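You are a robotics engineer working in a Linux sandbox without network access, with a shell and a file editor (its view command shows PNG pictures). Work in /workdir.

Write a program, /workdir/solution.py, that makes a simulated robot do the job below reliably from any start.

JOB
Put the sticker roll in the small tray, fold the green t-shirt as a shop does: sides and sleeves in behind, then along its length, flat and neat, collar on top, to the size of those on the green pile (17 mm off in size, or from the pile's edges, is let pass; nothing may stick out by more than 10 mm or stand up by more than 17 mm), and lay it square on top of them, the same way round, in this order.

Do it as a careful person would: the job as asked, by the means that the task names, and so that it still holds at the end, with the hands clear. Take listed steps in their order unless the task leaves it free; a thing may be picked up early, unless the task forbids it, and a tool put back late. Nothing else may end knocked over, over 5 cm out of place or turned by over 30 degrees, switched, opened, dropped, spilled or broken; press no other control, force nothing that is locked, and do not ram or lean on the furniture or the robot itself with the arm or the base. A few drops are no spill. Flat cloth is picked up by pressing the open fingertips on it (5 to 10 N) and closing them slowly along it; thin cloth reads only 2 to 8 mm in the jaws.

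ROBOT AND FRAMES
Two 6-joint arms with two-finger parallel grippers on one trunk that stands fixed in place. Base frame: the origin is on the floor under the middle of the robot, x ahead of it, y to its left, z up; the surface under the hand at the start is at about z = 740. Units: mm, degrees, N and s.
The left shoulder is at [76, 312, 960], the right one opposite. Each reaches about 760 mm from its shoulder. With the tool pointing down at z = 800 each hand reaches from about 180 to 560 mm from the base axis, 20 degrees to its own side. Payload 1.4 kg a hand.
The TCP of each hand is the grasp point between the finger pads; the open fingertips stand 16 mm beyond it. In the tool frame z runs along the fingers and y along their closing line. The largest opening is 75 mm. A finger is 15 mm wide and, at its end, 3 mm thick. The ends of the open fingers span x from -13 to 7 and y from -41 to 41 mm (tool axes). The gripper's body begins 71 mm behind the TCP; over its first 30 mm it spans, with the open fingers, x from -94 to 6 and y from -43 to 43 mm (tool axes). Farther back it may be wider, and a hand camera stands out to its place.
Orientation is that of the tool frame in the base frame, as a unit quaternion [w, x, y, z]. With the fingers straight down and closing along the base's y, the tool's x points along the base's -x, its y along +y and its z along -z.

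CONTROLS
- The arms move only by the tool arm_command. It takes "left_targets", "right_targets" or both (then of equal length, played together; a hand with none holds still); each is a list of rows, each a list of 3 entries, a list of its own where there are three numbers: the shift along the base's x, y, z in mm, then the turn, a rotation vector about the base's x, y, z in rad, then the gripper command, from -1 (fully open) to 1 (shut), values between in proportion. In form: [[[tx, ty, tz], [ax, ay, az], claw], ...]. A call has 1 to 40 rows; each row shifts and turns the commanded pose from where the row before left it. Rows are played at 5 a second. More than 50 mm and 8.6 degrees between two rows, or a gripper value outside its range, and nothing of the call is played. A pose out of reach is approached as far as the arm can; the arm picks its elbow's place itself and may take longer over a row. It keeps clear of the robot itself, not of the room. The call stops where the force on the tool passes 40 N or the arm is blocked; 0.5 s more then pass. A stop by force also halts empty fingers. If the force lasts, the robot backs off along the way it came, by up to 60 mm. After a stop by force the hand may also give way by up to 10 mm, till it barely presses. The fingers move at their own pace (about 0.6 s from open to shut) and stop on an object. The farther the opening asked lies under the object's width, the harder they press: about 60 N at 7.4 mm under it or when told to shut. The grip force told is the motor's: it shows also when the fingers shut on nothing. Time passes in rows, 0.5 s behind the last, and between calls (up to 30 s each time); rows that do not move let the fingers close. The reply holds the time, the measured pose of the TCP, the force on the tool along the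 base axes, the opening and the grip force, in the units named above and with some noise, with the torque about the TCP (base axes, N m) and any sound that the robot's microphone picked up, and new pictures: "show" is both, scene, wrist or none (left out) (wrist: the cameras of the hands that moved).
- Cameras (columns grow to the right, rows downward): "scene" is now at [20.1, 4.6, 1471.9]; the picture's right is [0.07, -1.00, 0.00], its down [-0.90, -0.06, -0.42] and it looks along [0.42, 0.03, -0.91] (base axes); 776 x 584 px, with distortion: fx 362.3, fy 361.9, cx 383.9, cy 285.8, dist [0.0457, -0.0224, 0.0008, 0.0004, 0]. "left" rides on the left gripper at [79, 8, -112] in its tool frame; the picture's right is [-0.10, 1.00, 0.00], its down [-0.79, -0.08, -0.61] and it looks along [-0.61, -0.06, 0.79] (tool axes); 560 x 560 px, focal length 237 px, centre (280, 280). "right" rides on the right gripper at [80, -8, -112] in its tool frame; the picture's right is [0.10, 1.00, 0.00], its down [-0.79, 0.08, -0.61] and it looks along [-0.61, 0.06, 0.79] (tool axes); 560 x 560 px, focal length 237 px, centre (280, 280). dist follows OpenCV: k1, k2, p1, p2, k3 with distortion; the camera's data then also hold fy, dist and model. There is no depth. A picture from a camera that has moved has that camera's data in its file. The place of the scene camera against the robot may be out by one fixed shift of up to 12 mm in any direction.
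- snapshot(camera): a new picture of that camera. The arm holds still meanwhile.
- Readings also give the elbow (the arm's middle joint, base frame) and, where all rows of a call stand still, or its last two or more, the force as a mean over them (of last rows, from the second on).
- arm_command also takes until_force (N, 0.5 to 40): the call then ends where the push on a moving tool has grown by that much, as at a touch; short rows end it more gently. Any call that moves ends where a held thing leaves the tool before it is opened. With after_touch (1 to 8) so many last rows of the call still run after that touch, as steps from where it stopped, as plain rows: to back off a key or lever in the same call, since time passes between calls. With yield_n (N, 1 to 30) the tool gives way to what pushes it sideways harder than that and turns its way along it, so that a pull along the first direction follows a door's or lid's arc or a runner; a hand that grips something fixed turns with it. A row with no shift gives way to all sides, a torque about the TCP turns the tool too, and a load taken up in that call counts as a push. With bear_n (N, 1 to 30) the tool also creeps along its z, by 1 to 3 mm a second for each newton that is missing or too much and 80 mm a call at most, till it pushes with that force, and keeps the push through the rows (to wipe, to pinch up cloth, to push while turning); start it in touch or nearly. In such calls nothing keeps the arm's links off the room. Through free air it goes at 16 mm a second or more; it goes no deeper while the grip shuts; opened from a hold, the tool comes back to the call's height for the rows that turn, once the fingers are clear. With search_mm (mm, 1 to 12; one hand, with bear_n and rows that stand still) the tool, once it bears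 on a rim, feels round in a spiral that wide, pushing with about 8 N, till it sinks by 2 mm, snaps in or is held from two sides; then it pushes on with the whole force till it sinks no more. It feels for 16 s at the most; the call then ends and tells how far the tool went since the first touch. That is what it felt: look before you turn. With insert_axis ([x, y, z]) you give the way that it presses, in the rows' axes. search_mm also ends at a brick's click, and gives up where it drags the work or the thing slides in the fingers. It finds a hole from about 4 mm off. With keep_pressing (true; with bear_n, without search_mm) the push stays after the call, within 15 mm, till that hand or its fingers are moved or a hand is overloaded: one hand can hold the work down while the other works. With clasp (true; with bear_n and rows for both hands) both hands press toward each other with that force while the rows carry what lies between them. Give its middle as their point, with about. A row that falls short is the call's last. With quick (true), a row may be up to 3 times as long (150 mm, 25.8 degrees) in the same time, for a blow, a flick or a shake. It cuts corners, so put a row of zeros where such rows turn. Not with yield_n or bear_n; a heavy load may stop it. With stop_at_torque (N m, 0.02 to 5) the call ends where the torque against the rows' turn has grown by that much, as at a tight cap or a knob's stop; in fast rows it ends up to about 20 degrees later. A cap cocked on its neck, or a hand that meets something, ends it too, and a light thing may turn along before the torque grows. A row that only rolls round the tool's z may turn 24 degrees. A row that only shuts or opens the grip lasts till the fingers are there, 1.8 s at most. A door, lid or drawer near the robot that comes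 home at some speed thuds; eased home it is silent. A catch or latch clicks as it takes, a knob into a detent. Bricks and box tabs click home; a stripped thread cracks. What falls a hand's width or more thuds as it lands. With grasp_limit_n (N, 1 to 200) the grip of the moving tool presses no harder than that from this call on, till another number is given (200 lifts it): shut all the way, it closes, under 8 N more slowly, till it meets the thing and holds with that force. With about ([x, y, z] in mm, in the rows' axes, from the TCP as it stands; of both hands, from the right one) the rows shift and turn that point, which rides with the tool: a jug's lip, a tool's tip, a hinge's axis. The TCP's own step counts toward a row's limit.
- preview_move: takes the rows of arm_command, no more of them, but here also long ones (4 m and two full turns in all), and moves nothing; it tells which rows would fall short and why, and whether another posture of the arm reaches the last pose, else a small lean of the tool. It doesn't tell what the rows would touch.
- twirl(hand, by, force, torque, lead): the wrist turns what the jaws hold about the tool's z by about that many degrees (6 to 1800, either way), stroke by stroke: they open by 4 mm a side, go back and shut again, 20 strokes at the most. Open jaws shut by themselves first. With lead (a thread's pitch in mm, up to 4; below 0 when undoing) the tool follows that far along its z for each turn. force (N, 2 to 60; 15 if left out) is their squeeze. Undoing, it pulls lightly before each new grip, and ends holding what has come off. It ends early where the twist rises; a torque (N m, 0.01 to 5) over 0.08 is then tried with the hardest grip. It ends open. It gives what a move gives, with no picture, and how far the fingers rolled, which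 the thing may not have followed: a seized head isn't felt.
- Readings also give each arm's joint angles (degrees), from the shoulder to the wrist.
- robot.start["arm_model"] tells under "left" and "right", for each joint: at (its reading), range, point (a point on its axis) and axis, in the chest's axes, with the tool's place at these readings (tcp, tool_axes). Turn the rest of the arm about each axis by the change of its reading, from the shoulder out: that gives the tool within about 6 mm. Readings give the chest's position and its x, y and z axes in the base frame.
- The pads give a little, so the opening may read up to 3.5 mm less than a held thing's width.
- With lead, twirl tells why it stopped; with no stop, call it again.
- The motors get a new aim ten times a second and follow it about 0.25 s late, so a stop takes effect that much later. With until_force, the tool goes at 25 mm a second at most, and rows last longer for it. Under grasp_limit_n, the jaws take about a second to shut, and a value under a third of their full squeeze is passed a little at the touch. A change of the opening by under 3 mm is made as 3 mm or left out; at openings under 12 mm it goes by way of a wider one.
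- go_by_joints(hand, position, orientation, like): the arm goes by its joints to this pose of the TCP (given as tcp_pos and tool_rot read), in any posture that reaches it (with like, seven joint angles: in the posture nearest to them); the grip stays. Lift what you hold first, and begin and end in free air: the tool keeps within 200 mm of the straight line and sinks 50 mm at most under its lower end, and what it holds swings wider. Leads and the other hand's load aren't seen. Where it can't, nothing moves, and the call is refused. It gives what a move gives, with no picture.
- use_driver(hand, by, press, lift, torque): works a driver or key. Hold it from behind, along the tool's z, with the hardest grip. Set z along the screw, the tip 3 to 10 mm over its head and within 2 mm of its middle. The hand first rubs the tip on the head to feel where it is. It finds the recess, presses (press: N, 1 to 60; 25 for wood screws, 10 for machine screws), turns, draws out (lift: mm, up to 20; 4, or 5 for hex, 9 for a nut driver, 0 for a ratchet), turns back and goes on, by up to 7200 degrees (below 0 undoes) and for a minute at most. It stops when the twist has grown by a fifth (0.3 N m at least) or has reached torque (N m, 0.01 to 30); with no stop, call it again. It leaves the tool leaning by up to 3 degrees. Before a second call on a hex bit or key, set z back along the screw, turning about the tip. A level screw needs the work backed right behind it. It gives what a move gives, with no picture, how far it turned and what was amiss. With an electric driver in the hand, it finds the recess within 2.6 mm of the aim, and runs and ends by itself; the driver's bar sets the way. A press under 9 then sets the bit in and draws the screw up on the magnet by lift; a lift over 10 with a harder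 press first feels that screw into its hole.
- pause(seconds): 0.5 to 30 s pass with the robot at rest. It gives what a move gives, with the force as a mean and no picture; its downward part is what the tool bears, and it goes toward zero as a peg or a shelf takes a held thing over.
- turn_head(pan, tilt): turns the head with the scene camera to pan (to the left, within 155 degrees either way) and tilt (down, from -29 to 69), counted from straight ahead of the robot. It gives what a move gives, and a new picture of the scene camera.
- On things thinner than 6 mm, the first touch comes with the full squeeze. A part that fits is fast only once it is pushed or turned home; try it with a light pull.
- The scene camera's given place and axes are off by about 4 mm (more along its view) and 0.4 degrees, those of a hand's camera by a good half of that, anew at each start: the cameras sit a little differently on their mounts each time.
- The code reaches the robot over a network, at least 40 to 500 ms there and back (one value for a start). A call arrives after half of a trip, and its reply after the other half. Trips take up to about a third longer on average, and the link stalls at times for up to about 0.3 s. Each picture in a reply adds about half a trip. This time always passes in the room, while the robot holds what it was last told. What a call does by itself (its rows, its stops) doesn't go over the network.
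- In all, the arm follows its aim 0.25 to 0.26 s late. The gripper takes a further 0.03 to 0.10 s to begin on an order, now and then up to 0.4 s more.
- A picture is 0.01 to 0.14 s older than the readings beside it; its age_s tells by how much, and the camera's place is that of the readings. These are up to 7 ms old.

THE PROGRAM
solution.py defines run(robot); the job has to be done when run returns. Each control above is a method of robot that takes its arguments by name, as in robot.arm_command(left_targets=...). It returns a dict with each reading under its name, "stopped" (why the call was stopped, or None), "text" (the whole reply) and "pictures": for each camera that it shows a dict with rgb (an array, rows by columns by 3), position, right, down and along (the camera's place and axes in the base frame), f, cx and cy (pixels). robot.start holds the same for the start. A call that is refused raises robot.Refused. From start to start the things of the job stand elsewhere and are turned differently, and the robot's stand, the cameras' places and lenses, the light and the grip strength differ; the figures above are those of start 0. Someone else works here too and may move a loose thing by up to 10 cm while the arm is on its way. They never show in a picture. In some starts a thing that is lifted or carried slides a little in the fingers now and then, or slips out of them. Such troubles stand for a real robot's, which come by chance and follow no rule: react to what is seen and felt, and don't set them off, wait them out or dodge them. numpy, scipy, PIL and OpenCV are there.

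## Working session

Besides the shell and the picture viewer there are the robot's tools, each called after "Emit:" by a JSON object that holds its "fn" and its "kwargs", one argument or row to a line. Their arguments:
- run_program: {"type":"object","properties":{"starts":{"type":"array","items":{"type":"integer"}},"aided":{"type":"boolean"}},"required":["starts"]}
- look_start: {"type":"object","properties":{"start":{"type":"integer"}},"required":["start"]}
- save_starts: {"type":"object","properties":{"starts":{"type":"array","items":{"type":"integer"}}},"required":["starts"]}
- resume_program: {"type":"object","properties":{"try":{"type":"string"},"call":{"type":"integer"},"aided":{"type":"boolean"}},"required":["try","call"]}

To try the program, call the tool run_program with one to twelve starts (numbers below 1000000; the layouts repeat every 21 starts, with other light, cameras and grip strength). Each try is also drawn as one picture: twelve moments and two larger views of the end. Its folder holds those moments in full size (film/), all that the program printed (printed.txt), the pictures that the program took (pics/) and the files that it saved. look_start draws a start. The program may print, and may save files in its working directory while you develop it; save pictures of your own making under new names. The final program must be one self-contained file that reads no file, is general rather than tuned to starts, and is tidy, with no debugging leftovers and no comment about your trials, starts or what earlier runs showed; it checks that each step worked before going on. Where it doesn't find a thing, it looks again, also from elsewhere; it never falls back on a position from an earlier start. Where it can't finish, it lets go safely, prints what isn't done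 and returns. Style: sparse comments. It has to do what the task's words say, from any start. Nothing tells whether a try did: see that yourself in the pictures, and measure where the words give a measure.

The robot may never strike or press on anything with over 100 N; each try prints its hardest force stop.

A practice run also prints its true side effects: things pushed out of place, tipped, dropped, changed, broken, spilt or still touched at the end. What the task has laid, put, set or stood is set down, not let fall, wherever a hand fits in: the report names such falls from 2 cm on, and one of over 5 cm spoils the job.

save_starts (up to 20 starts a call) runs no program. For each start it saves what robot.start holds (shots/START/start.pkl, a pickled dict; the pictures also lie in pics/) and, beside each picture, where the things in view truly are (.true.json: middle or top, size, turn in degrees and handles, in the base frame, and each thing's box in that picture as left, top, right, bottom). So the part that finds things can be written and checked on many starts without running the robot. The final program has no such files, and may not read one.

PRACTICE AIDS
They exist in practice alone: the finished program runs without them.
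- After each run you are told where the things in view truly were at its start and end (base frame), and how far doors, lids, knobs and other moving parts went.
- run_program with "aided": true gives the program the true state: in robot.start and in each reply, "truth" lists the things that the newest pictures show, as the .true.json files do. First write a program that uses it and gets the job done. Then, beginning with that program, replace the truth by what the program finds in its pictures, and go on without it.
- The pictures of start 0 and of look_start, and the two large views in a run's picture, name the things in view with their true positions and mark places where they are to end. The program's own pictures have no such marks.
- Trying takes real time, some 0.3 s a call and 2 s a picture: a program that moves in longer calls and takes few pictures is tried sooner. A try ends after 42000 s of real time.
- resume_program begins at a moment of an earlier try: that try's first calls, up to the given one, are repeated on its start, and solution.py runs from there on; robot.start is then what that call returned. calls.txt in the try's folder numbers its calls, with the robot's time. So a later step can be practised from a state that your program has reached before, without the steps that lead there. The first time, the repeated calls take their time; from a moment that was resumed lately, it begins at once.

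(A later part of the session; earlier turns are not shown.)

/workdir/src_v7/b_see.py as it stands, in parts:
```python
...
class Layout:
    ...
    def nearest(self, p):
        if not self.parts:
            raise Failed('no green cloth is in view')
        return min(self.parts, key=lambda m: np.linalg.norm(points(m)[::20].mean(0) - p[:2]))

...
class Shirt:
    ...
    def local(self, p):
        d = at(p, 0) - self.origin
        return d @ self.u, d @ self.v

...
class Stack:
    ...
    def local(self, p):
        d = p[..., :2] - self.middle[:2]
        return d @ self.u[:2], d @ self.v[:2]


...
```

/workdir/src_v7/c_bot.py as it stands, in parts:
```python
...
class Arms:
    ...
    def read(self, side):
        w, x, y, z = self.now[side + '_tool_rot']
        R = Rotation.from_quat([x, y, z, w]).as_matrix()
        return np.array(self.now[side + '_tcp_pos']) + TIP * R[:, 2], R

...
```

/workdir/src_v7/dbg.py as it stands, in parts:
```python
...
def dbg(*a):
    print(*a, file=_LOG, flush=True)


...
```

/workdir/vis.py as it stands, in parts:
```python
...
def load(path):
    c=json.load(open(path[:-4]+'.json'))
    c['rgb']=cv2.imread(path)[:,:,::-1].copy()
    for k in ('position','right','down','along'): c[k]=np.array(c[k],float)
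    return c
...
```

Emit:
{"fn": "run_program", "kwargs": {
  "starts": [2,3,4,6,7,8,10,13,15,16,17,18],
  "aided": true
}}

```text
start 2: the program ran to its end; ended at 262 s after 208 calls; force stops 0; side effects: none; picture: runs/030_start2/film.png
truly, at the start (base frame, mm): sticker roll middle [323.0, 312.0, 754.0], turned 46.0 degrees; prize dish top [631.0, -318.0, 744.0], turned -166.0 degrees; green t-shirt middle [405.0, 5.0, 742.0], its own corners (two of the hem, then the upper outer ends) [[525.0, 264.0, 742.0], [198.0, 202.0, 742.0], [179.0, -155.0, 743.0], [675.0, -60.0, 743.0]], the middle of its top edge [443.0, -194.0, 742.0], 100% lying open; folded green t-shirt middle [423.0, -343.0, 771.0], turned -85.0 degrees; folded green t-shirt middle [421.0, -342.0, 750.0], turned -88.0 degrees
truly, at the end (base frame, mm): sticker roll middle [652.0, -305.0, 758.0], turned -27.0 degrees; prize dish top [631.0, -318.0, 744.0], turned -166.0 degrees; green t-shirt middle [410.0, -332.0, 794.0], its own corners (two of the hem, then the upper outer ends) [[479.0, -281.0, 794.0], [510.0, -344.0, 789.0], [457.0, -280.0, 803.0], [459.0, -376.0, 795.0]], the middle of its top edge [518.0, -322.0, 783.0], 26% lying open; folded green t-shirt middle [418.0, -337.0, 771.0], turned -85.0 degrees; folded green t-shirt middle [418.0, -337.0, 750.0], turned -85.0 degrees
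Trying again: the roll slipped out of the fingers.

start 3: the program ran to its end; ended at 234 s after 187 calls; force stops 0; side effects: none; picture: runs/030_start3/film.png
truly, at the start (base frame, mm): sticker roll middle [402.0, 421.0, 754.0], turned 55.0 degrees; prize dish top [621.0, -303.0, 744.0], turned 170.0 degrees; green t-shirt middle [415.0, 85.0, 742.0], its own corners (two of the hem, then the upper outer ends) [[553.0, 335.0, 742.0], [222.0, 295.0, 742.0], [178.0, -59.0, 743.0], [679.0, 1.0, 743.0]], the middle of its top edge [439.0, -116.0, 742.0], 100% lying open; folded green t-shirt middle [406.0, -259.0, 771.0], turned -86.0 degrees; folded green t-shirt middle [405.0, -256.0, 750.0], turned -89.0 degrees; small tray middle [621.0, -303.0, 751.0], turned 170.0 degrees
truly, at the end (base frame, mm): sticker roll middle [612.0, -311.0, 758.0], turned -40.0 degrees; prize dish top [621.0, -303.0, 744.0], turned 170.0 degrees; green t-shirt middle [396.0, -250.0, 793.0], its own corners (two of the hem, then the upper outer ends) [[502.0, -192.0, 786.0], [491.0, -287.0, 788.0], [440.0, -182.0, 791.0], [440.0, -310.0, 803.0]], the middle of its top edge [507.0, -249.0, 783.0], 26% lying open; folded green t-shirt middle [405.0, -257.0, 771.0], turned -87.0 degrees; folded green t-shirt middle [403.0, -255.0, 750.0], turned -89.0 degrees

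start 4: the program ran to its end; ended at 220 s after 183 calls; force stops 0; side effects: none; picture: runs/030_start4/film.png
truly, at the start (base frame, mm): sticker roll middle [425.0, 365.0, 754.0], turned 29.0 degrees; prize dish top [601.0, -327.0, 744.0], turned 173.0 degrees; green t-shirt middle [439.0, 47.0, 742.0], its own corners (two of the hem, then the upper outer ends) [[610.0, 276.0, 742.0], [277.0, 282.0, 742.0], [185.0, -63.0, 743.0], [690.0, -72.0, 743.0]], the middle of its top edge [436.0, -156.0, 742.0], 100% lying open; folded green t-shirt middle [386.0, -316.0, 771.0], turned -77.0 degrees; folded green t-shirt middle [384.0, -309.0, 750.0], turned -80.0 degrees; small tray middle [601.0, -327.0, 751.0], turned 173.0 degrees
truly, at the end (base frame, mm): sticker roll middle [600.0, -318.0, 758.0], turned -69.0 degrees; prize dish top [601.0, -327.0, 744.0], turned 173.0 degrees; green t-shirt middle [375.0, -309.0, 793.0], its own corners (two of the hem, then the upper outer ends) [[462.0, -269.0, 791.0], [459.0, -336.0, 790.0], [429.0, -256.0, 800.0], [429.0, -342.0, 800.0]], the middle of its top edge [485.0, -274.0, 783.0], 29% lying open; folded green t-shirt middle [382.0, -312.0, 771.0], turned -79.0 degrees; folded green t-shirt middle [382.0, -305.0, 750.0], turned -81.0 degrees

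start 6: the program ran to its end; ended at 293 s after 214 calls; force stops 0; side effects: none; picture: runs/030_start6/film.png
truly, at the start (base frame, mm): sticker roll middle [437.0, 368.0, 754.0], turned -34.0 degrees; prize dish top [658.0, -340.0, 744.0], turned -178.0 degrees; green t-shirt middle [444.0, 15.0, 742.0], its own corners (two of the hem, then the upper outer ends) [[584.0, 264.0, 742.0], [253.0, 228.0, 742.0], [206.0, -126.0, 743.0], [707.0, -71.0, 743.0]], the middle of its top edge [466.0, -186.0, 742.0], 100% lying open; folded green t-shirt middle [451.0, -349.0, 771.0], turned -84.0 degrees; folded green t-shirt middle [451.0, -344.0, 750.0], turned -86.0 degrees
truly, at the end (base frame, mm): sticker roll middle [663.0, -337.0, 758.0], turned -125.0 degrees; prize dish top [658.0, -340.0, 744.0], turned -178.0 degrees; green t-shirt middle [432.0, -347.0, 794.0], its own corners (two of the hem, then the upper outer ends) [[522.0, -312.0, 786.0], [522.0, -357.0, 788.0], [488.0, -306.0, 795.0], [480.0, -398.0, 795.0]], the middle of its top edge [541.0, -322.0, 783.0], 26% lying open; folded green t-shirt middle [444.0, -346.0, 771.0], turned -85.0 degrees; folded green t-shirt middle [446.0, -342.0, 750.0], turned -85.0 degrees

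start 7: the program ran to its end; ended at 281 s after 208 calls; force stops 0; side effects: none; picture: runs/030_start7/film.png
truly, at the start (base frame, mm): sticker roll middle [441.0, 458.0, 754.0], turned 69.0 degrees; prize dish top [636.0, -193.0, 744.0], turned -175.0 degrees; green t-shirt middle [416.0, 119.0, 742.0], its own corners (two of the hem, then the upper outer ends) [[547.0, 372.0, 742.0], [217.0, 324.0, 742.0], [183.0, -31.0, 743.0], [682.0, 42.0, 743.0]], the middle of its top edge [445.0, -82.0, 742.0], 100% lying open; folded green t-shirt middle [423.0, -240.0, 771.0], turned -70.0 degrees; folded green t-shirt middle [421.0, -232.0, 750.0], turned -72.0 degrees; small tray middle [636.0, -193.0, 751.0], turned -175.0 degrees
truly, at the end (base frame, mm): sticker roll middle [636.0, -182.0, 758.0], turned -20.0 degrees; prize dish top [636.0, -193.0, 744.0], turned -175.0 degrees; green t-shirt middle [416.0, -230.0, 792.0], its own corners (two of the hem, then the upper outer ends) [[472.0, -138.0, 787.0], [514.0, -219.0, 786.0], [451.0, -165.0, 791.0], [491.0, -240.0, 798.0]], the middle of its top edge [527.0, -197.0, 782.0], 29% lying open; folded green t-shirt middle [421.0, -239.0, 771.0], turned -71.0 degrees; folded green t-shirt middle [419.0, -230.0, 750.0], turned -73.0 degrees
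Trying again: the roll slipped out of the fingers.

start 8: the program ran to its end; ended at 263 s after 214 calls; force stops 0; side effects: none; picture: runs/030_start8/film.png
truly, at the start (base frame, mm): sticker roll middle [394.0, 363.0, 754.0], turned -121.0 degrees; prize dish top [657.0, -303.0, 744.0], turned -180.0 degrees; green t-shirt middle [455.0, 59.0, 742.0], its own corners (two of the hem, then the upper outer ends) [[603.0, 303.0, 742.0], [271.0, 277.0, 742.0], [212.0, -75.0, 743.0], [715.0, -36.0, 743.0]], the middle of its top edge [470.0, -143.0, 742.0], 100% lying open; folded green t-shirt middle [450.0, -291.0, 771.0], turned -91.0 degrees; folded green t-shirt middle [448.0, -290.0, 750.0], turned -94.0 degrees; small tray middle [657.0, -303.0, 751.0], turned -180.0 degrees
truly, at the end (base frame, mm): sticker roll middle [650.0, -300.0, 758.0], turned 146.0 degrees; prize dish top [657.0, -303.0, 744.0], turned -180.0 degrees; green t-shirt middle [432.0, -280.0, 793.0], its own corners (two of the hem, then the upper outer ends) [[531.0, -210.0, 786.0], [508.0, -315.0, 794.0], [499.0, -236.0, 792.0], [477.0, -335.0, 797.0]], the middle of its top edge [541.0, -298.0, 783.0], 28% lying open; folded green t-shirt middle [440.0, -287.0, 771.0], turned -94.0 degrees; folded green t-shirt middle [440.0, -289.0, 750.0], turned -95.0 degrees

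start 10: the program ran to its end; ended at 257 s after 214 calls; force stops 0; side effects: none; picture: runs/030_start10/film.png
truly, at the start (base frame, mm): sticker roll middle [374.0, 333.0, 754.0], turned -78.0 degrees; prize dish top [632.0, -282.0, 744.0], turned -170.0 degrees; green t-shirt middle [417.0, 49.0, 742.0], its own corners (two of the hem, then the upper outer ends) [[546.0, 304.0, 742.0], [217.0, 252.0, 742.0], [186.0, -104.0, 743.0], [685.0, -25.0, 743.0]], the middle of its top edge [449.0, -151.0, 742.0], 100% lying open; folded green t-shirt middle [428.0, -297.0, 771.0], turned -84.0 degrees; folded green t-shirt middle [426.0, -295.0, 750.0], turned -87.0 degrees; small tray middle [632.0, -282.0, 751.0], turned -170.0 degrees
truly, at the end (base frame, mm): sticker roll middle [635.0, -299.0, 758.0], turned -159.0 degrees; prize dish top [633.0, -285.0, 744.0], turned -170.0 degrees; green t-shirt middle [406.0, -298.0, 793.0], its own corners (two of the hem, then the upper outer ends) [[498.0, -280.0, 783.0], [473.0, -326.0, 793.0], [487.0, -278.0, 791.0], [469.0, -349.0, 801.0]], the middle of its top edge [520.0, -285.0, 783.0], 29% lying open; folded green t-shirt middle [419.0, -299.0, 771.0], turned -92.0 degrees; folded green t-shirt middle [421.0, -302.0, 750.0], turned -90.0 degrees

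start 13: the program ran to its end; ended at 307 s after 212 calls; force stops 0; side effects: none; picture: runs/030_start13/film.png
truly, at the start (base frame, mm): sticker roll middle [349.0, 299.0, 754.0], turned -109.0 degrees; green t-shirt middle [421.0, 31.0, 742.0], its own corners (two of the hem, then the upper outer ends) [[559.0, 281.0, 742.0], [228.0, 241.0, 742.0], [184.0, -113.0, 743.0], [686.0, -53.0, 743.0]], the middle of its top edge [446.0, -171.0, 742.0], 100% lying open; folded green t-shirt middle [437.0, -323.0, 771.0], turned -86.0 degrees; folded green t-shirt middle [435.0, -319.0, 750.0], turned -89.0 degrees; small tray middle [639.0, -322.0, 751.0], turned -177.0 degrees
truly, at the end (base frame, mm): sticker roll middle [638.0, -318.0, 758.0], turned 179.0 degrees; prize dish top [639.0, -322.0, 744.0], turned -177.0 degrees; green t-shirt middle [426.0, -313.0, 794.0], its own corners (two of the hem, then the upper outer ends) [[515.0, -258.0, 783.0], [515.0, -349.0, 786.0], [497.0, -277.0, 793.0], [480.0, -358.0, 806.0]], the middle of its top edge [531.0, -296.0, 783.0], 28% lying open; folded green t-shirt middle [432.0, -321.0, 771.0], turned -86.0 degrees; folded green t-shirt middle [433.0, -319.0, 750.0], turned -87.0 degrees

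start 15: the program ran to its end; ended at 267 s after 205 calls; force stops 0; side effects: none; picture: runs/030_start15/film.png
truly, at the start (base frame, mm): sticker roll middle [477.0, 339.0, 754.0], turned 177.0 degrees; prize dish top [601.0, -375.0, 744.0], turned 168.0 degrees; green t-shirt middle [447.0, 44.0, 742.0], its own corners (two of the hem, then the upper outer ends) [[618.0, 272.0, 742.0], [285.0, 279.0, 742.0], [192.0, -66.0, 743.0], [697.0, -76.0, 743.0]], the middle of its top edge [443.0, -159.0, 742.0], 100% lying open; folded green t-shirt middle [394.0, -313.0, 771.0], turned -96.0 degrees; folded green t-shirt middle [392.0, -311.0, 750.0], turned -98.0 degrees
truly, at the end (base frame, mm): sticker roll middle [617.0, -376.0, 758.0], turned 82.0 degrees; prize dish top [601.0, -375.0, 744.0], turned 168.0 degrees; green t-shirt middle [376.0, -307.0, 795.0], its own corners (two of the hem, then the upper outer ends) [[459.0, -295.0, 799.0], [480.0, -348.0, 787.0], [412.0, -243.0, 793.0], [404.0, -365.0, 795.0]], the middle of its top edge [481.0, -310.0, 791.0], 25% lying open; folded green t-shirt middle [389.0, -312.0, 771.0], turned -95.0 degrees; folded green t-shirt middle [390.0, -310.0, 750.0], turned -95.0 degrees

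start 16: the program ran to its end; ended at 322 s after 207 calls; force stops 0; side effects: none; picture: runs/030_start16/film.png
truly, at the start (base frame, mm): sticker roll middle [454.0, 321.0, 754.0], turned 3.0 degrees; prize dish top [642.0, -269.0, 744.0], turned -175.0 degrees; green t-shirt middle [419.0, 39.0, 742.0], its own corners (two of the hem, then the upper outer ends) [[548.0, 294.0, 742.0], [219.0, 243.0, 742.0], [186.0, -112.0, 743.0], [685.0, -36.0, 743.0]], the middle of its top edge [449.0, -161.0, 742.0], 100% lying open; folded green t-shirt middle [430.0, -314.0, 771.0], turned -75.0 degrees; folded green t-shirt middle [429.0, -305.0, 750.0], turned -78.0 degrees; small tray middle [642.0, -269.0, 751.0], turned -175.0 degrees
truly, at the end (base frame, mm): sticker roll middle [639.0, -267.0, 758.0], turned -70.0 degrees; prize dish top [642.0, -269.0, 744.0], turned -175.0 degrees; green t-shirt middle [414.0, -295.0, 793.0], its own corners (two of the hem, then the upper outer ends) [[498.0, -237.0, 790.0], [509.0, -314.0, 786.0], [459.0, -240.0, 793.0], [494.0, -297.0, 795.0]], the middle of its top edge [521.0, -280.0, 783.0], 28% lying open; folded green t-shirt middle [419.0, -297.0, 771.0], turned -77.0 degrees; folded green t-shirt middle [420.0, -290.0, 750.0], turned -77.0 degrees

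start 17: the program ran to its end; ended at 262 s after 199 calls; force stops 0; side effects: none; picture: runs/030_start17/film.png
truly, at the start (base frame, mm): sticker roll middle [498.0, 348.0, 754.0], turned -116.0 degrees; prize dish top [597.0, -317.0, 744.0], turned 174.0 degrees; green t-shirt middle [438.0, 66.0, 742.0], its own corners (two of the hem, then the upper outer ends) [[613.0, 291.0, 742.0], [280.0, 304.0, 742.0], [181.0, -39.0, 743.0], [685.0, -59.0, 743.0]], the middle of its top edge [430.0, -137.0, 742.0], 100% lying open; folded green t-shirt middle [383.0, -299.0, 771.0], turned -109.0 degrees; folded green t-shirt middle [382.0, -298.0, 750.0], turned -112.0 degrees; small tray middle [597.0, -317.0, 751.0], turned 174.0 degrees
truly, at the end (base frame, mm): sticker roll middle [601.0, -323.0, 758.0], turned 160.0 degrees; prize dish top [597.0, -317.0, 744.0], turned 174.0 degrees; green t-shirt middle [378.0, -282.0, 793.0], its own corners (two of the hem, then the upper outer ends) [[483.0, -283.0, 790.0], [453.0, -345.0, 787.0], [445.0, -242.0, 794.0], [404.0, -346.0, 805.0]], the middle of its top edge [483.0, -310.0, 787.0], 28% lying open; folded green t-shirt middle [386.0, -286.0, 771.0], turned -108.0 degrees; folded green t-shirt middle [384.0, -289.0, 750.0], turned -108.0 degrees

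start 18: the program ran to its end; ended at 245 s after 208 calls; force stops 0; side effects: none; picture: runs/030_start18/film.png
truly, at the start (base frame, mm): sticker roll middle [405.0, 351.0, 754.0], turned -90.0 degrees; prize dish top [640.0, -318.0, 744.0], turned -174.0 degrees; green t-shirt middle [412.0, 42.0, 742.0], its own corners (two of the hem, then the upper outer ends) [[540.0, 297.0, 742.0], [211.0, 245.0, 742.0], [181.0, -111.0, 743.0], [679.0, -32.0, 743.0]], the middle of its top edge [444.0, -158.0, 742.0], 100% lying open; folded green t-shirt middle [433.0, -318.0, 771.0], turned -79.0 degrees; folded green t-shirt middle [433.0, -311.0, 750.0], turned -81.0 degrees
truly, at the end (base frame, mm): sticker roll middle [640.0, -322.0, 758.0], turned 178.0 degrees; prize dish top [640.0, -318.0, 744.0], turned -174.0 degrees; green t-shirt middle [409.0, -316.0, 793.0], its own corners (two of the hem, then the upper outer ends) [[510.0, -282.0, 787.0], [498.0, -350.0, 787.0], [442.0, -251.0, 790.0], [444.0, -369.0, 795.0]], the middle of its top edge [521.0, -308.0, 783.0], 27% lying open; folded green t-shirt middle [420.0, -319.0, 771.0], turned -89.0 degrees; folded green t-shirt middle [421.0, -321.0, 750.0], turned -88.0 degrees
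```

```bash
cd /workdir && python3 sum.py 030 f | cut -c1-330; python3 pk.py 030 end_f 797
```

```text
2 open 34 skew 5 a 4.0/3.2 b 3.6/3.5 w[170,168,163,159,168] sp-2 own[22,-22,74,-52] 
  c 6.4/7.0 d 6.9/7.0 LAY 6 3 W180 
   f top814 [[-106,-74],[-115,77],[98,-83],[89,99]] W182 hem[50,-15] sl[53,-42] n[100,6]
3 open 42 skew 5 a 3.7/3.7 b 4.0/3.7 w[165,157,156,158,163] sp6 own[33,-15,85,-59] 
  c 7.1/6.2 d 7.4/6.8 LAY 3 7 W178 LAY 5 0 W177 
   f top812 [[-115,-65],[-102,85],[89,-87],[100,86]] W173 hem[60,-34] sl[73,-55] n[102,3]
4 open 34 skew 8 a 4.3/3.1 b 3.1/3.5 w[171,171,175,174,178] sp9 own[17,-30,50,-63] 
  c 6.2/7.4 d 7.0/7.0 LAY 4 0 W189 
   f top812 [[-107,-84],[-96,100],[94,-89],[93,101]] W190 hem[27,-38] sl[46,-38] n[108,18]
6 open 42 skew 8 a 3.9/2.8 b 3.4/3.9 w[169,165,160,158,163] sp-1 own[33,-17,69,-55] 
  c 7.7/5.4 d 6.9/6.7 LAY 10 9 W172 LAY 7 4 W174 
   f top816 [[-106,-89],[-116,68],[99,-74],[85,102]] W176 hem[28,-17] sl[36,-54] n[98,16]
7 open 34 skew 5 a 4.1/3.7 b 3.9/3.6 w[172,170,172,170,171] sp-7 own[30,-23,52,-45] 
  c 4.9/6.1 d 6.8/6.8 LAY 4 -8 W181 LAY 5 2 W188 
   f top811 [[-96,-80],[-109,80],[102,-88],[87,112]] W200 hem[79,-11] sl[60,-24] n[114,5]
8 open 42 skew 5 a 3.5/3.5 b 3.5/3.1 w[167,164,160,160,164] sp-2 own[27,-11,72,-54] 
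  c 6.3/6.6 d 7.0/7.0 LAY 6 -10 W186 LAY 3 0 W191 
   f top813 [[-109,-70],[-94,93],[83,-101],[94,93]] W194 hem[84,-22] sl[56,-45] n[101,-4]
10 open 34 skew 8 a 4.1/4.1 b 4.1/3.8 w[171,169,167,161,175] sp8 own[15,-26,58,-69] 
  c 6.2/5.7 d 7.3/6.8 LAY 13 -6 W201 LAY 8 0 W205 
   f top810 [[-114,-84],[-111,84],[81,-109],[89,105]] W214 hem[21,-26] sl[22,-48] n[100,17]
13 open 42 skew 8 a 4.1/3.7 b 3.7/4.1 w[180,166,160,162,170] sp1 own[24,-41,60,-70] 
  c 6.4/5.3 d 8.1/6.9 LAY 8 5 W198 LAY 6 4 W200 
   f top812 [[-105,-74],[-99,83],[82,-100],[90,114]] W214 hem[57,-34] sl[39,-40] n[100,17]
15 open 34 skew 5 a 4.0/4.0 b 3.6/3.6 w[172,166,162,159,164] sp1 own[23,-29,76,-55] 
  c 6.8/6.1 d 6.8/6.8 LAY -1 4 W178 
   f top814 [[-102,-79],[-113,82],[88,-81],[82,94]] W175 hem[24,-28] sl[72,-50] n[91,11] preview1
16 open 42 skew 5 a 4.0/3.6 b 3.6/4.0 w[177,167,166,168,173] sp-10 own[22,-29,52,-70] 
  c 5.0/6.5 d 6.8/7.2 LAY 2 -12 W204 LAY 8 -8 W207 LAY 6 -2 W206 
   f top811 [[-107,-83],[-102,84],[89,-106],[86,111]] W217 hem[41,-37] sl[47,-17] n[103,-6]
17 open 34 skew 8 a 3.3/2.4 b 2.7/3.8 w[174,173,167,165,172] sp-2 own[47,-26,71,-59] 
  c 6.3/6.1 d 7.0/6.5 LAY 4 11 W199 LAY 7 6 W197 
   f top812 [[-108,-81],[-106,81],[88,-91],[87,100]] W191 hem[33,-35] sl[60,-52] n[100,7]
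18 open 42 skew 8 a 3.8/3.5 b 3.8/3.5 w[166,160,158,154,160] sp-1 own[21,-22,66,-52] 
  c 6.8/7.0 d 7.0/7.0 LAY 4 1 W185 
   f top813 [[-109,-77],[-105,81],[94,-81],[95,95]] W176 hem[35,-33] sl[68,-51] n[100,9]
```

View /workdir/pics/m3.png

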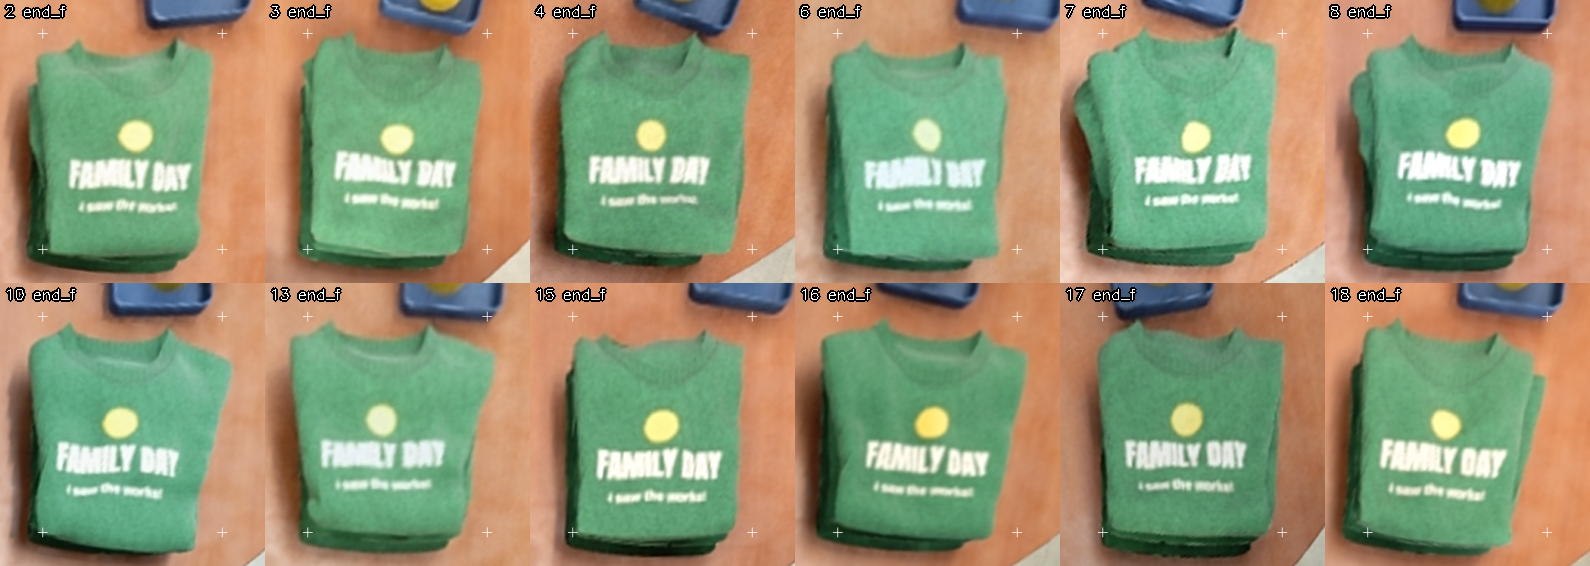

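```bash
cd /workdir && python3 - <<'E'
import json,glob
f=glob.glob('shots/3/pics/*scene*.true.json')+glob.glob('shots/3/*scene*.true.json')
T=json.load(open(f[0]))
for t in (T if isinstance(T,list) else T.get('things',T)):
    if 'shirt' in t['name']: print(t)
E
for k in 3 10 13 16 17 18; do echo == $k; grep -hE "^(PACK|END top|LAY)" runs/030_start$k/log.txt | cut -c1-210; done
```

```text
{'name': 'green t-shirt', 'centre': [415.0, 85.0, 742.0], 'corners': [[178.0, -59.0, 743.0], [679.0, 1.0, 743.0], [553.0, 335.0, 742.0], [222.0, 295.0, 742.0]], 'top_z': 748.0, 'own_corners': [[553.0, 335.0, 742.0], [222.0, 295.0, 742.0], [178.0, -59.0, 743.0], [679.0, 1.0, 743.0]], 'lies_open': 1.0, 'neck': [439.0, -116.0, 742.0], 'box': [252, 181, 463, 376]}
{'name': 'folded green t-shirt', 'centre': [406.0, -259.0, 771.0], 'size': [189.0, 229.0, 21.0], 'yaw': -86.0, 'tilt': 0, 'foot_top_z': [761.0, 782.0], 'box': [478, 238, 571, 330]}
{'name': 'folded green t-shirt', 'centre': [405.0, -256.0, 750.0], 'size': [189.0, 229.0, 21.0], 'yaw': -89.0, 'tilt': 0, 'foot_top_z': [738.0, 762.0], 'box': [473, 253, 563, 337]}
== 3
PACK down top 844.0 [[-83, -70], [-78, 87], [105, -79], [108, 95]] own [[105, 57], [94, -26], [43, 79], [39, -52]] neck [111, 11]
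LAY 3 7 W178
PACK down top 844.0 [[-82, -71], [-72, 87], [104, -86], [114, 87]] own [[111, 57], [95, -35], [49, 73], [44, -55]] neck [116, 3]
LAY 5 0 W177
END top 814.0 [[-113, -66], [-100, 86], [95, -85], [105, 90]] own [[101, 59], [85, -34], [40, 74], [34, -54]] neck [106, 4] centre [-8, 8] e pile [405, -257] 3
END top 812.0 [[-115, -65], [-102, 85], [89, -87], [100, 86]] own [[100, 60], [84, -34], [39, 73], [32, -55]] neck [102, 3] centre [-9, 7] f pile [405, -257] 3
== 10
PACK down top 838.0 [[-90, -86], [-87, 78], [92, -111], [105, 93]] own [[88, 5], [63, -32], [78, 26], [51, -60]] neck [112, 7]
LAY 13 -6 W201
PACK down top 838.0 [[-95, -85], [-93, 80], [83, -111], [98, 99]] own [[81, 16], [57, -28], [71, 19], [55, -51]] neck [107, 13]
LAY 8 0 W205
END top 814.0 [[-114, -84], [-107, 84], [82, -109], [92, 104]] own [[78, 19], [54, -26], [68, 21], [53, -49]] neck [103, 16] centre [-12, 0] e pile [416, -263] 4
END top 810.0 [[-114, -84], [-111, 84], [81, -109], [89, 105]] own [[78, 21], [54, -26], [67, 22], [52, -48]] neck [100, 17] centre [-13, 0] f pile [416, -264] 4
END top 810.0 [[-114, -85], [-112, 83], [82, -108], [88, 105]] own [[78, 22], [55, -25], [67, 23], [52, -48]] neck [100, 18] centre [-13, 1] h pile [419, -299] -2
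== 13
PACK down top 836.0 [[-77, -84], [-76, 71], [100, -104], [103, 101]] own [[95, 45], [97, -40], [80, 34], [58, -51]] neck [116, 12]
LAY 8 5 W198
PACK down top 836.0 [[-80, -84], [-76, 71], [99, -103], [101, 101]] own [[94, 48], [93, -40], [77, 31], [57, -50]] neck [114, 6]
LAY 6 4 W200
END top 819.0 [[-99, -74], [-94, 86], [87, -98], [95, 111]] own [[87, 56], [85, -34], [71, 39], [49, -40]] neck [106, 18] centre [-3, 8] e pile [427, -265] 5
END top 812.0 [[-105, -74], [-99, 83], [82, -100], [90, 114]] own [[87, 57], [81, -34], [68, 39], [46, -40]] neck [100, 17] centre [-5, 7] f pile [427, -265] 5
END top 812.0 [[-105, -73], [-98, 85], [81, -101], [91, 113]] own [[87, 57], [81, -34], [68, 39], [45, -40]] neck [101, 18] centre [-5, 8] h pile [432, -321] 4
== 16
PACK down top 840.0 [[-94, -76], [-71, 83], [87, -122], [103, 85]] own [[77, 8], [86, -57], [58, 27], [66, -50]] neck [106, -34]
LAY 2 -12 W204
PACK down top 841.0 [[-88, -72], [-71, 86], [90, -120], [104, 97]] own [[99, 25], [92, -52], [63, 36], [79, -34]] neck [113, -22]
LAY 8 -8 W207
PACK down top 840.0 [[-88, -70], [-74, 88], [92, -114], [101, 103]] own [[97, 31], [89, -44], [60, 40], [79, -24]] neck [112, -16]
LAY 6 -2 W206
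END top 816.0 [[-102, -81], [-102, 84], [92, -107], [91, 109]] own [[90, 38], [85, -37], [53, 45], [75, -18]] neck [107, -7] centre [-3, 2] e pile [419, -296] 13
END top 811.0 [[-107, -83], [-102, 84], [89, -106], [86, 111]] own [[90, 41], [84, -37], [52, 47], [73, -17]] neck [103, -6] centre [-4, 3] f pile [419, -297] 13
== 17
PACK down top 843.0 [[-80, -81], [-97, 81], [96, -78], [80, 110]] own [[71, 49], [84, -34], [30, 70], [32, -44]] neck [98, 21]
LAY 4 11 W199
PACK down top 845.0 [[-82, -84], [-93, 79], [92, -87], [83, 100]] own [[89, 34], [81, -33], [37, 62], [34, -50]] neck [98, 12]
LAY 7 6 W197
END top 817.0 [[-106, -82], [-103, 82], [95, -87], [99, 91]] own [[92, 33], [84, -34], [42, 61], [37, -51]] neck [102, 10] centre [-8, 3] e pile [386, -286] -18
END top 812.0 [[-108, -81], [-106, 81], [88, -91], [87, 100]] own [[91, 33], [82, -35], [43, 60], [36, -52]] neck [100, 7] centre [-9, 1] f pile [386, -286] -18
== 18
PACK down top 839.0 [[-87, -72], [-77, 88], [105, -79], [102, 95]] own [[94, 38], [83, -28], [30, 70], [31, -49]] neck [107, 11]
LAY 4 1 W185
END top 813.0 [[-107, -78], [-101, 81], [101, -79], [96, 95]] own [[89, 36], [79, -29], [24, 69], [26, -51]] neck [102, 11] centre [-10, 3] e pile [415, -273] 7
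END top 813.0 [[-109, -77], [-105, 81], [94, -81], [95, 95]] own [[90, 35], [77, -33], [22, 68], [23, -51]] neck [100, 9] centre [-12, 3] f pile [415, -273] 7
END top 812.0 [[-109, -76], [-104, 83], [94, -81], [96, 95]] own [[91, 35], [77, -32], [23, 68], [23, -50]] neck [101, 9] centre [-11, 3] h pile [420, -319] 1
```

```bash
cd /workdir && cat > t46.py <<'E'
import glob,re,ast,sys,numpy as np
rows=[]
for d in sorted(glob.glob('runs/%s_*'%sys.argv[1])+glob.glob('runs/%s_*'%(sys.argv[2] if len(sys.argv)>2 else 'x'))):
    try: T=re.sub(r'np\.float64\(([^)]*)\)',r'\1',open(d+'/log.txt').read())
    except OSError: continue
    L=T.split('\n'); S=[l for l in L if l.startswith('STRIP strip')]; D=[l for l in L if l.startswith('PACK down')]; H=[l for l in L if l.startswith('TRUTH hang')]
    if not S or not D or 'own' not in S[-1]: continue
    S=S[-1]; D=D[0]
    own=ast.literal_eval(re.findall(r'own (\[\[.*?\]\])',S)[0]); e=ast.literal_eval(S[S.index('[['):S.index(']]')+2]); ln=int(re.findall(r'len (\d+)',S)[0])
    neck=ast.literal_eval(re.findall(r'neck (\[.*?\])',S)[0])
    C=ast.literal_eval(D[D.index('[['):D.index(']]')+2]); o2=ast.literal_eval(re.findall(r'own (\[\[.*?\]\])',D)[0]); n2=ast.literal_eval(re.findall(r'neck (\[.*?\])',D)[0])
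    hz=''
    if H:
        oh=ast.literal_eval(re.findall(r'own (\[\[.*?\]\])',H[-1])[0]); nh=ast.literal_eval(re.findall(r'neck (\[.*?\])',H[-1])[0])
        hz=[(int(o[2]-nh[2]),int((o[0]-nh[0])*.99+(o[1]-nh[1])*.14)) for o in oh[2:]]
    w=e[4][1]-e[4][0]; W=C[3][1]-C[2][1]
    pin=[' '.join(re.findall(r'\], ([\d.]+)\)',l)) for l in L if l.startswith(('PINCH c','PINCH d'))]
    rows.append((W-w,d[5:].replace('_start','/'),w,W,'e',e[3],e[4],'sl',[(neck[0]-o[0],o[1]) for o in own[2:]],'hang',hz,'down',[(n2[0]-o[0],o[1]) for o in o2[2:]],pin))
for r in sorted(rows): print(' '.join(map(str,r)).replace(', ',','))
E
python3 t46.py '02[69]' 030
```

```text
-2 026/14 189 187 e [-92,91] [-96,93] sl [(90,45),(92,-41)] hang [(64,-35),(63,-11)] down [(72,44),(56,-5)] ['6.1 5.2','6.6 7.0']
1 026/19 171 172 e [-81,79] [-85,86] sl [(81,75),(72,-55)] hang [(60,-24),(64,-16)] down [(62,68),(59,-49)] ['5.3 6.8','7.0 6.7']
2 030/15 164 166 e [-81,78] [-83,81] sl [(86,76),(85,-55)] hang [(76,-20),(82,-11)] down [(78,73),(77,-48)] ['6.8 6.1','6.8 6.8']
3 029/6 165 168 e [-79,85] [-76,89] sl [(90,79),(101,-46)] hang [(37,-56),(104,-30)] down [(52,34),(95,-53)] ['6.7 6.3','6.9 8.9']
4 030/6 163 167 e [-79,79] [-79,84] sl [(87,69),(88,-55)] hang [(52,-55),(74,-36)] down [(61,46),(74,-45)] ['7.7 5.4','6.9 6.7']
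5 029/15 170 175 e [-81,86] [-80,90] sl [(85,78),(79,-50)] hang [(71,-23),(77,-18)] down [(73,71),(72,-45)] ['6.8 6.5','7.2 7.6']
5 030/2 168 173 e [-78,81] [-80,88] sl [(79,74),(87,-52)] hang [(52,-49),(81,-34)] down [(56,52),(65,-43)] ['6.4 7.0','6.9 7.0']
6 029/16 155 161 e [-75,82] [-72,83] sl [(99,73),(97,-67)] hang [(73,-22),(93,-24)] down [(78,57),(86,-75)] ['6.1 6.8','6.8 6.8']
7 029/2 170 177 e [-83,86] [-81,89] sl [(88,68),(92,-58)] hang [(57,-36),(88,-14)] down [(64,53),(73,-46)] ['5.2 6.3','6.9 6.9']
10 030/4 178 188 e [-86,88] [-88,90] sl [(76,50),(84,-63)] hang [(54,-27),(75,-9)] down [(52,42),(72,-42)] ['6.2 7.4','7.0 7.0']
10 030/7 171 181 e [-86,84] [-87,84] sl [(87,52),(82,-45)] hang [(61,-18),(61,-4)] down [(59,62),(51,-31)] ['4.9 6.1','6.8 6.8']
10 030/8 164 174 e [-81,79] [-83,81] sl [(77,72),(91,-54)] hang [(45,-40),(87,-22)] down [(59,47),(73,-50)] ['6.3 6.6','7.0 7.0']
11 026/11 181 192 e [-87,87] [-89,92] sl [(85,61),(78,-48)] hang [(44,-22),(74,-4)] down [(53,37),(61,-41)] ['6.6 5.3','6.8 7.3']
11 029/7 163 174 e [-82,83] [-83,80] sl [(79,75),(111,-56)] hang [(50,-39),(98,-15)] down [(40,42),(81,-46)] ['6.0 6.6','7.0 7.1']
11 030/3 163 174 e [-74,84] [-73,90] sl [(81,85),(86,-59)] hang [(66,-24),(82,-23)] down [(68,79),(72,-52)] ['7.1 6.2','7.4 6.8']
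14 026/0 178 192 e [-89,84] [-91,87] sl [(54,17),(75,-53)] hang [(47,-17),(63,-12)] down [(45,20),(56,-28)] ['6.8 6.5','6.8 6.8']
14 029/13 186 200 e [-78,100] [-69,117] sl [(93,58),(117,-23)] hang [(44,-33),(122,-36)] down [(44,26),(105,-32)] ['4.1 4.1','6.4 4.6']
14 030/18 160 174 e [-76,78] [-78,82] sl [(93,66),(89,-52)] hang [(78,-30),(81,-26)] down [(77,70),(76,-49)] ['6.8 7.0','7.0 7.0']
15 026/12 164 179 e [-80,83] [-79,85] sl [(93,77),(89,-50)] hang [(62,-26),(78,-26)] down [(60,65),(74,-51)] ['5.2 6.4','6.7 6.7']
16 030/17 172 188 e [-85,80] [-88,84] sl [(80,71),(90,-59)] hang [(62,-31),(73,-18)] down [(68,70),(66,-44)] ['6.3 6.1','7.0 6.5']
17 026/5 181 198 e [-87,87] [-89,92] sl [(78,66),(86,-38)] hang [(39,-17),(69,-3)] down [(45,39),(58,-25)] ['6.7 5.9','7.0 7.0']
21 026/6 169 190 e [-84,80] [-85,84] sl [(81,70),(86,-52)] hang [(38,-23),(72,-30)] down [(37,46),(66,-45)] ['6.9 6.0','6.8 6.7']
22 029/18 167 189 e [-81,80] [-81,86] sl [(81,70),(102,-65)] hang [(39,-27),(75,-32)] down [(38,45),(69,-50)] ['6.5 7.0','6.8 7.0']
23 026/9 185 208 e [-88,89] [-91,94] sl [(81,38),(81,-57)] hang [(53,-28),(62,-9)] down [(51,27),(53,-32)] ['6.6 5.1','6.6 6.6']
24 029/10 172 196 e [-85,83] [-86,86] sl [(81,64),(89,-63)] hang [(56,-34),(65,-17)] down [(51,47),(56,-45)] ['6.5 6.8','7.0 7.0']
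26 029/8 159 185 e [-82,80] [-82,77] sl [(85,72),(114,-72)] hang [(63,-17),(117,-21)] down [(68,66),(105,-66)] ['4.2 6.3','6.6 7.0']
29 030/10 175 204 e [-83,78] [-85,90] sl [(74,58),(86,-69)] hang [(39,-22),(68,-18)] down [(34,26),(61,-60)] ['6.2 5.7','7.3 6.8']
32 026/1 171 203 e [-83,83] [-87,84] sl [(74,48),(104,-69)] hang [(34,-45),(76,-30)] down [(32,5),(69,-62)] ['5.5 5.9','7.0 7.0']
32 026/7 182 214 e [-86,88] [-87,95] sl [(95,45),(80,-35)] hang [(40,-26),(60,-11)] down [(30,33),(48,-10)] ['6.5 5.3','6.6 7.0']
34 030/16 173 207 e [-91,77] [-94,79] sl [(74,52),(88,-70)] hang [(52,-26),(55,-18)] down [(48,27),(40,-50)] ['5.0 6.5','6.8 7.2']
35 029/3 164 199 e [-77,82] [-79,85] sl [(71,74),(106,-56)] hang [(34,-33),(109,-24)] down [(31,29),(109,-61)] ['4.7 6.8','6.8 6.8']
35 030/13 170 205 e [-81,81] [-83,87] sl [(78,60),(87,-70)] hang [(39,-46),(67,-37)] down [(36,34),(58,-51)] ['6.4 5.3','8.1 6.9']
37 026/3 180 217 e [-88,87] [-90,90] sl [(73,53),(92,-57)] hang [(32,-19),(71,1)] down [(28,18),(66,-50)] ['6.5 5.9','7.1 7.4']
38 029/4 159 197 e [-79,83] [-74,85] sl [(68,55),(96,-40)] hang [(28,-38),(81,-42)] down [(22,13),(70,-56)] ['7.0 7.0','7.0 7.0']
57 029/17 163 220 e [-79,80] [-80,83] sl [(82,77),(106,-59)] hang [(44,-33),(100,-28)] down [(41,40),(95,-70)] ['6.1 7.0','6.9 7.0']
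```

```bash
cd /workdir && cat > t47.py <<'E'
from vis import *
G={}; exec(open('src/a_geo.py').read()+open('src/b_see.py').read()+'\ndef dbg(*a): pass',G)
c=load('runs/030_start3/mapa.png'); L=G['Layout'](c); sh=G['Shirt'](L,L.nearest(np.array([450,50])))
cs=cv2.findContours(sh.mask.astype(np.uint8),cv2.RETR_EXTERNAL,cv2.CHAIN_APPROX_NONE)[0][0]
ap=cv2.approxPolyDP(cs,3,True)[:,0,::-1]+G['GRID']
print([tuple(int(x) for x in sh.local(p)) for p in ap], sh.length, sh.local(np.array([439,-116])))
E
python3 t47.py; ls runs/030_start10 | tr '\n' ' '; grep -A12 "^PINCH c" runs/030_start10/log.txt | cut -c1-220
```

```text
[(352, -242), (396, -165), (431, -77), (445, -55), (435, -28), (431, 2), (436, 36), (445, 56), (431, 74), (389, 175), (341, 254), (328, 257), (250, 209), (248, 200), (260, 173), (254, 165), (0, 162), (0, -147), (2, -164), (259, -165), (262, -170), (249, -197), (252, -205), (297, -234)] 446.56003731789434 (np.float64(431.7024743888279), np.float64(4.441862343049399))
calls.txt d_down0_scene.json d_down0_scene.png d_down1_scene.json d_down1_scene.png d_hang_scene.json d_hang_scene.png end_e.json end_e.png end_f.json end_f.png end_h.json end_h.png film film.png log.txt map.json map.png mapa.json mapa.png mapb.json mapb.png mapc.json mapc.png mapf.json mapf.png mapg.json mapg.png pics printed.txt push0_right.json push0_right.png push1_right.json push1_right.png r_at_left.json r_at_left.png r_at_right.json r_at_right.png r_look0_left.json r_look0_left.png r_look0_right.json r_look0_right.png r_look1_left.json r_look1_left.png r_look1_right.json r_look1_right.png r_set_left.json r_set_left.png r_set_right.json r_set_right.png r_tray_right.json r_tray_right.png solution.py PINCH c [(['left'], 6.2), (['right'], 5.7)]
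 t163.1 w1365 n3 L [445, 41, 769] F[3, -1, -1] w6.2 R [440, -76, 771] F[1, 0, -1] w5.7 [('l', 89, 43, 0), ('r', -91, 22, 1)]  
    miss [[-2, 2, -5], [-5, 1, -3]]
 t164.5 w1392 n1 L [441, 46, 766] F[1, -1, -1] w72.1 R [439, -79, 772] F[1, 0, -1] w71.6 [('l', 91, 42, -1), ('r', -91, 21, 1)]  
 t165.7 w1399 n2 L [442, 32, 750] F[-4, 2, 1] w72.1 R [440, -69, 754] F[0, 0, 1] w71.6 [('l', 90, 43, 0), ('r', -91, 24, 1)]  
    miss [[-4, 5, -5], [-5, -4, -1]]
 t166.7 w1421 n2 L [449, 25, 746] F[-2, 2, 4] w72.1 R [443, -66, 744] F[-3, -2, 5] w71.6 [('l', 89, 43, 0), ('r', -91, 24, 1)]  
 t167.9 w1449 n3 L [450, 23, 746] F[-1, 2, 2] w72.1 R [443, -66, 744] F[-3, -1, 7] w71.6 [('l', 89, 43, 0), ('r', -92, 24, 1)]  
 t172.7 w1597 n8 L [452, 20, 747] F[-2, 1, 3] w7.3 R [449, -62, 744] F[-1, -1, 6] w6.8 [('l', 89, 44, 0), ('r', -91, 25, 0)]  
CLOSED [[5.0, -7.0, 4.0], [4.0, 3.0, 1.0]]
 t174.1 w1653 n4 L [446, 23, 754] F[3, -1, -2] w7.3 R [440, -66, 746] F[0, 0, 0] w6.8 [('l', 90, 43, -1), ('r', -92, 24, 2)]  
PINCH d [(['left'], 7.3), (['right'], 6.8)]
 t177.3 w1761 n11 L [444, 29, 951] F[0, -2, -1] w7.3 R [440, -66, 946] F[-4, 0, -2] w6.8 [('l', 90, 43, -1), ('r', -93, 24, 3)]  
```

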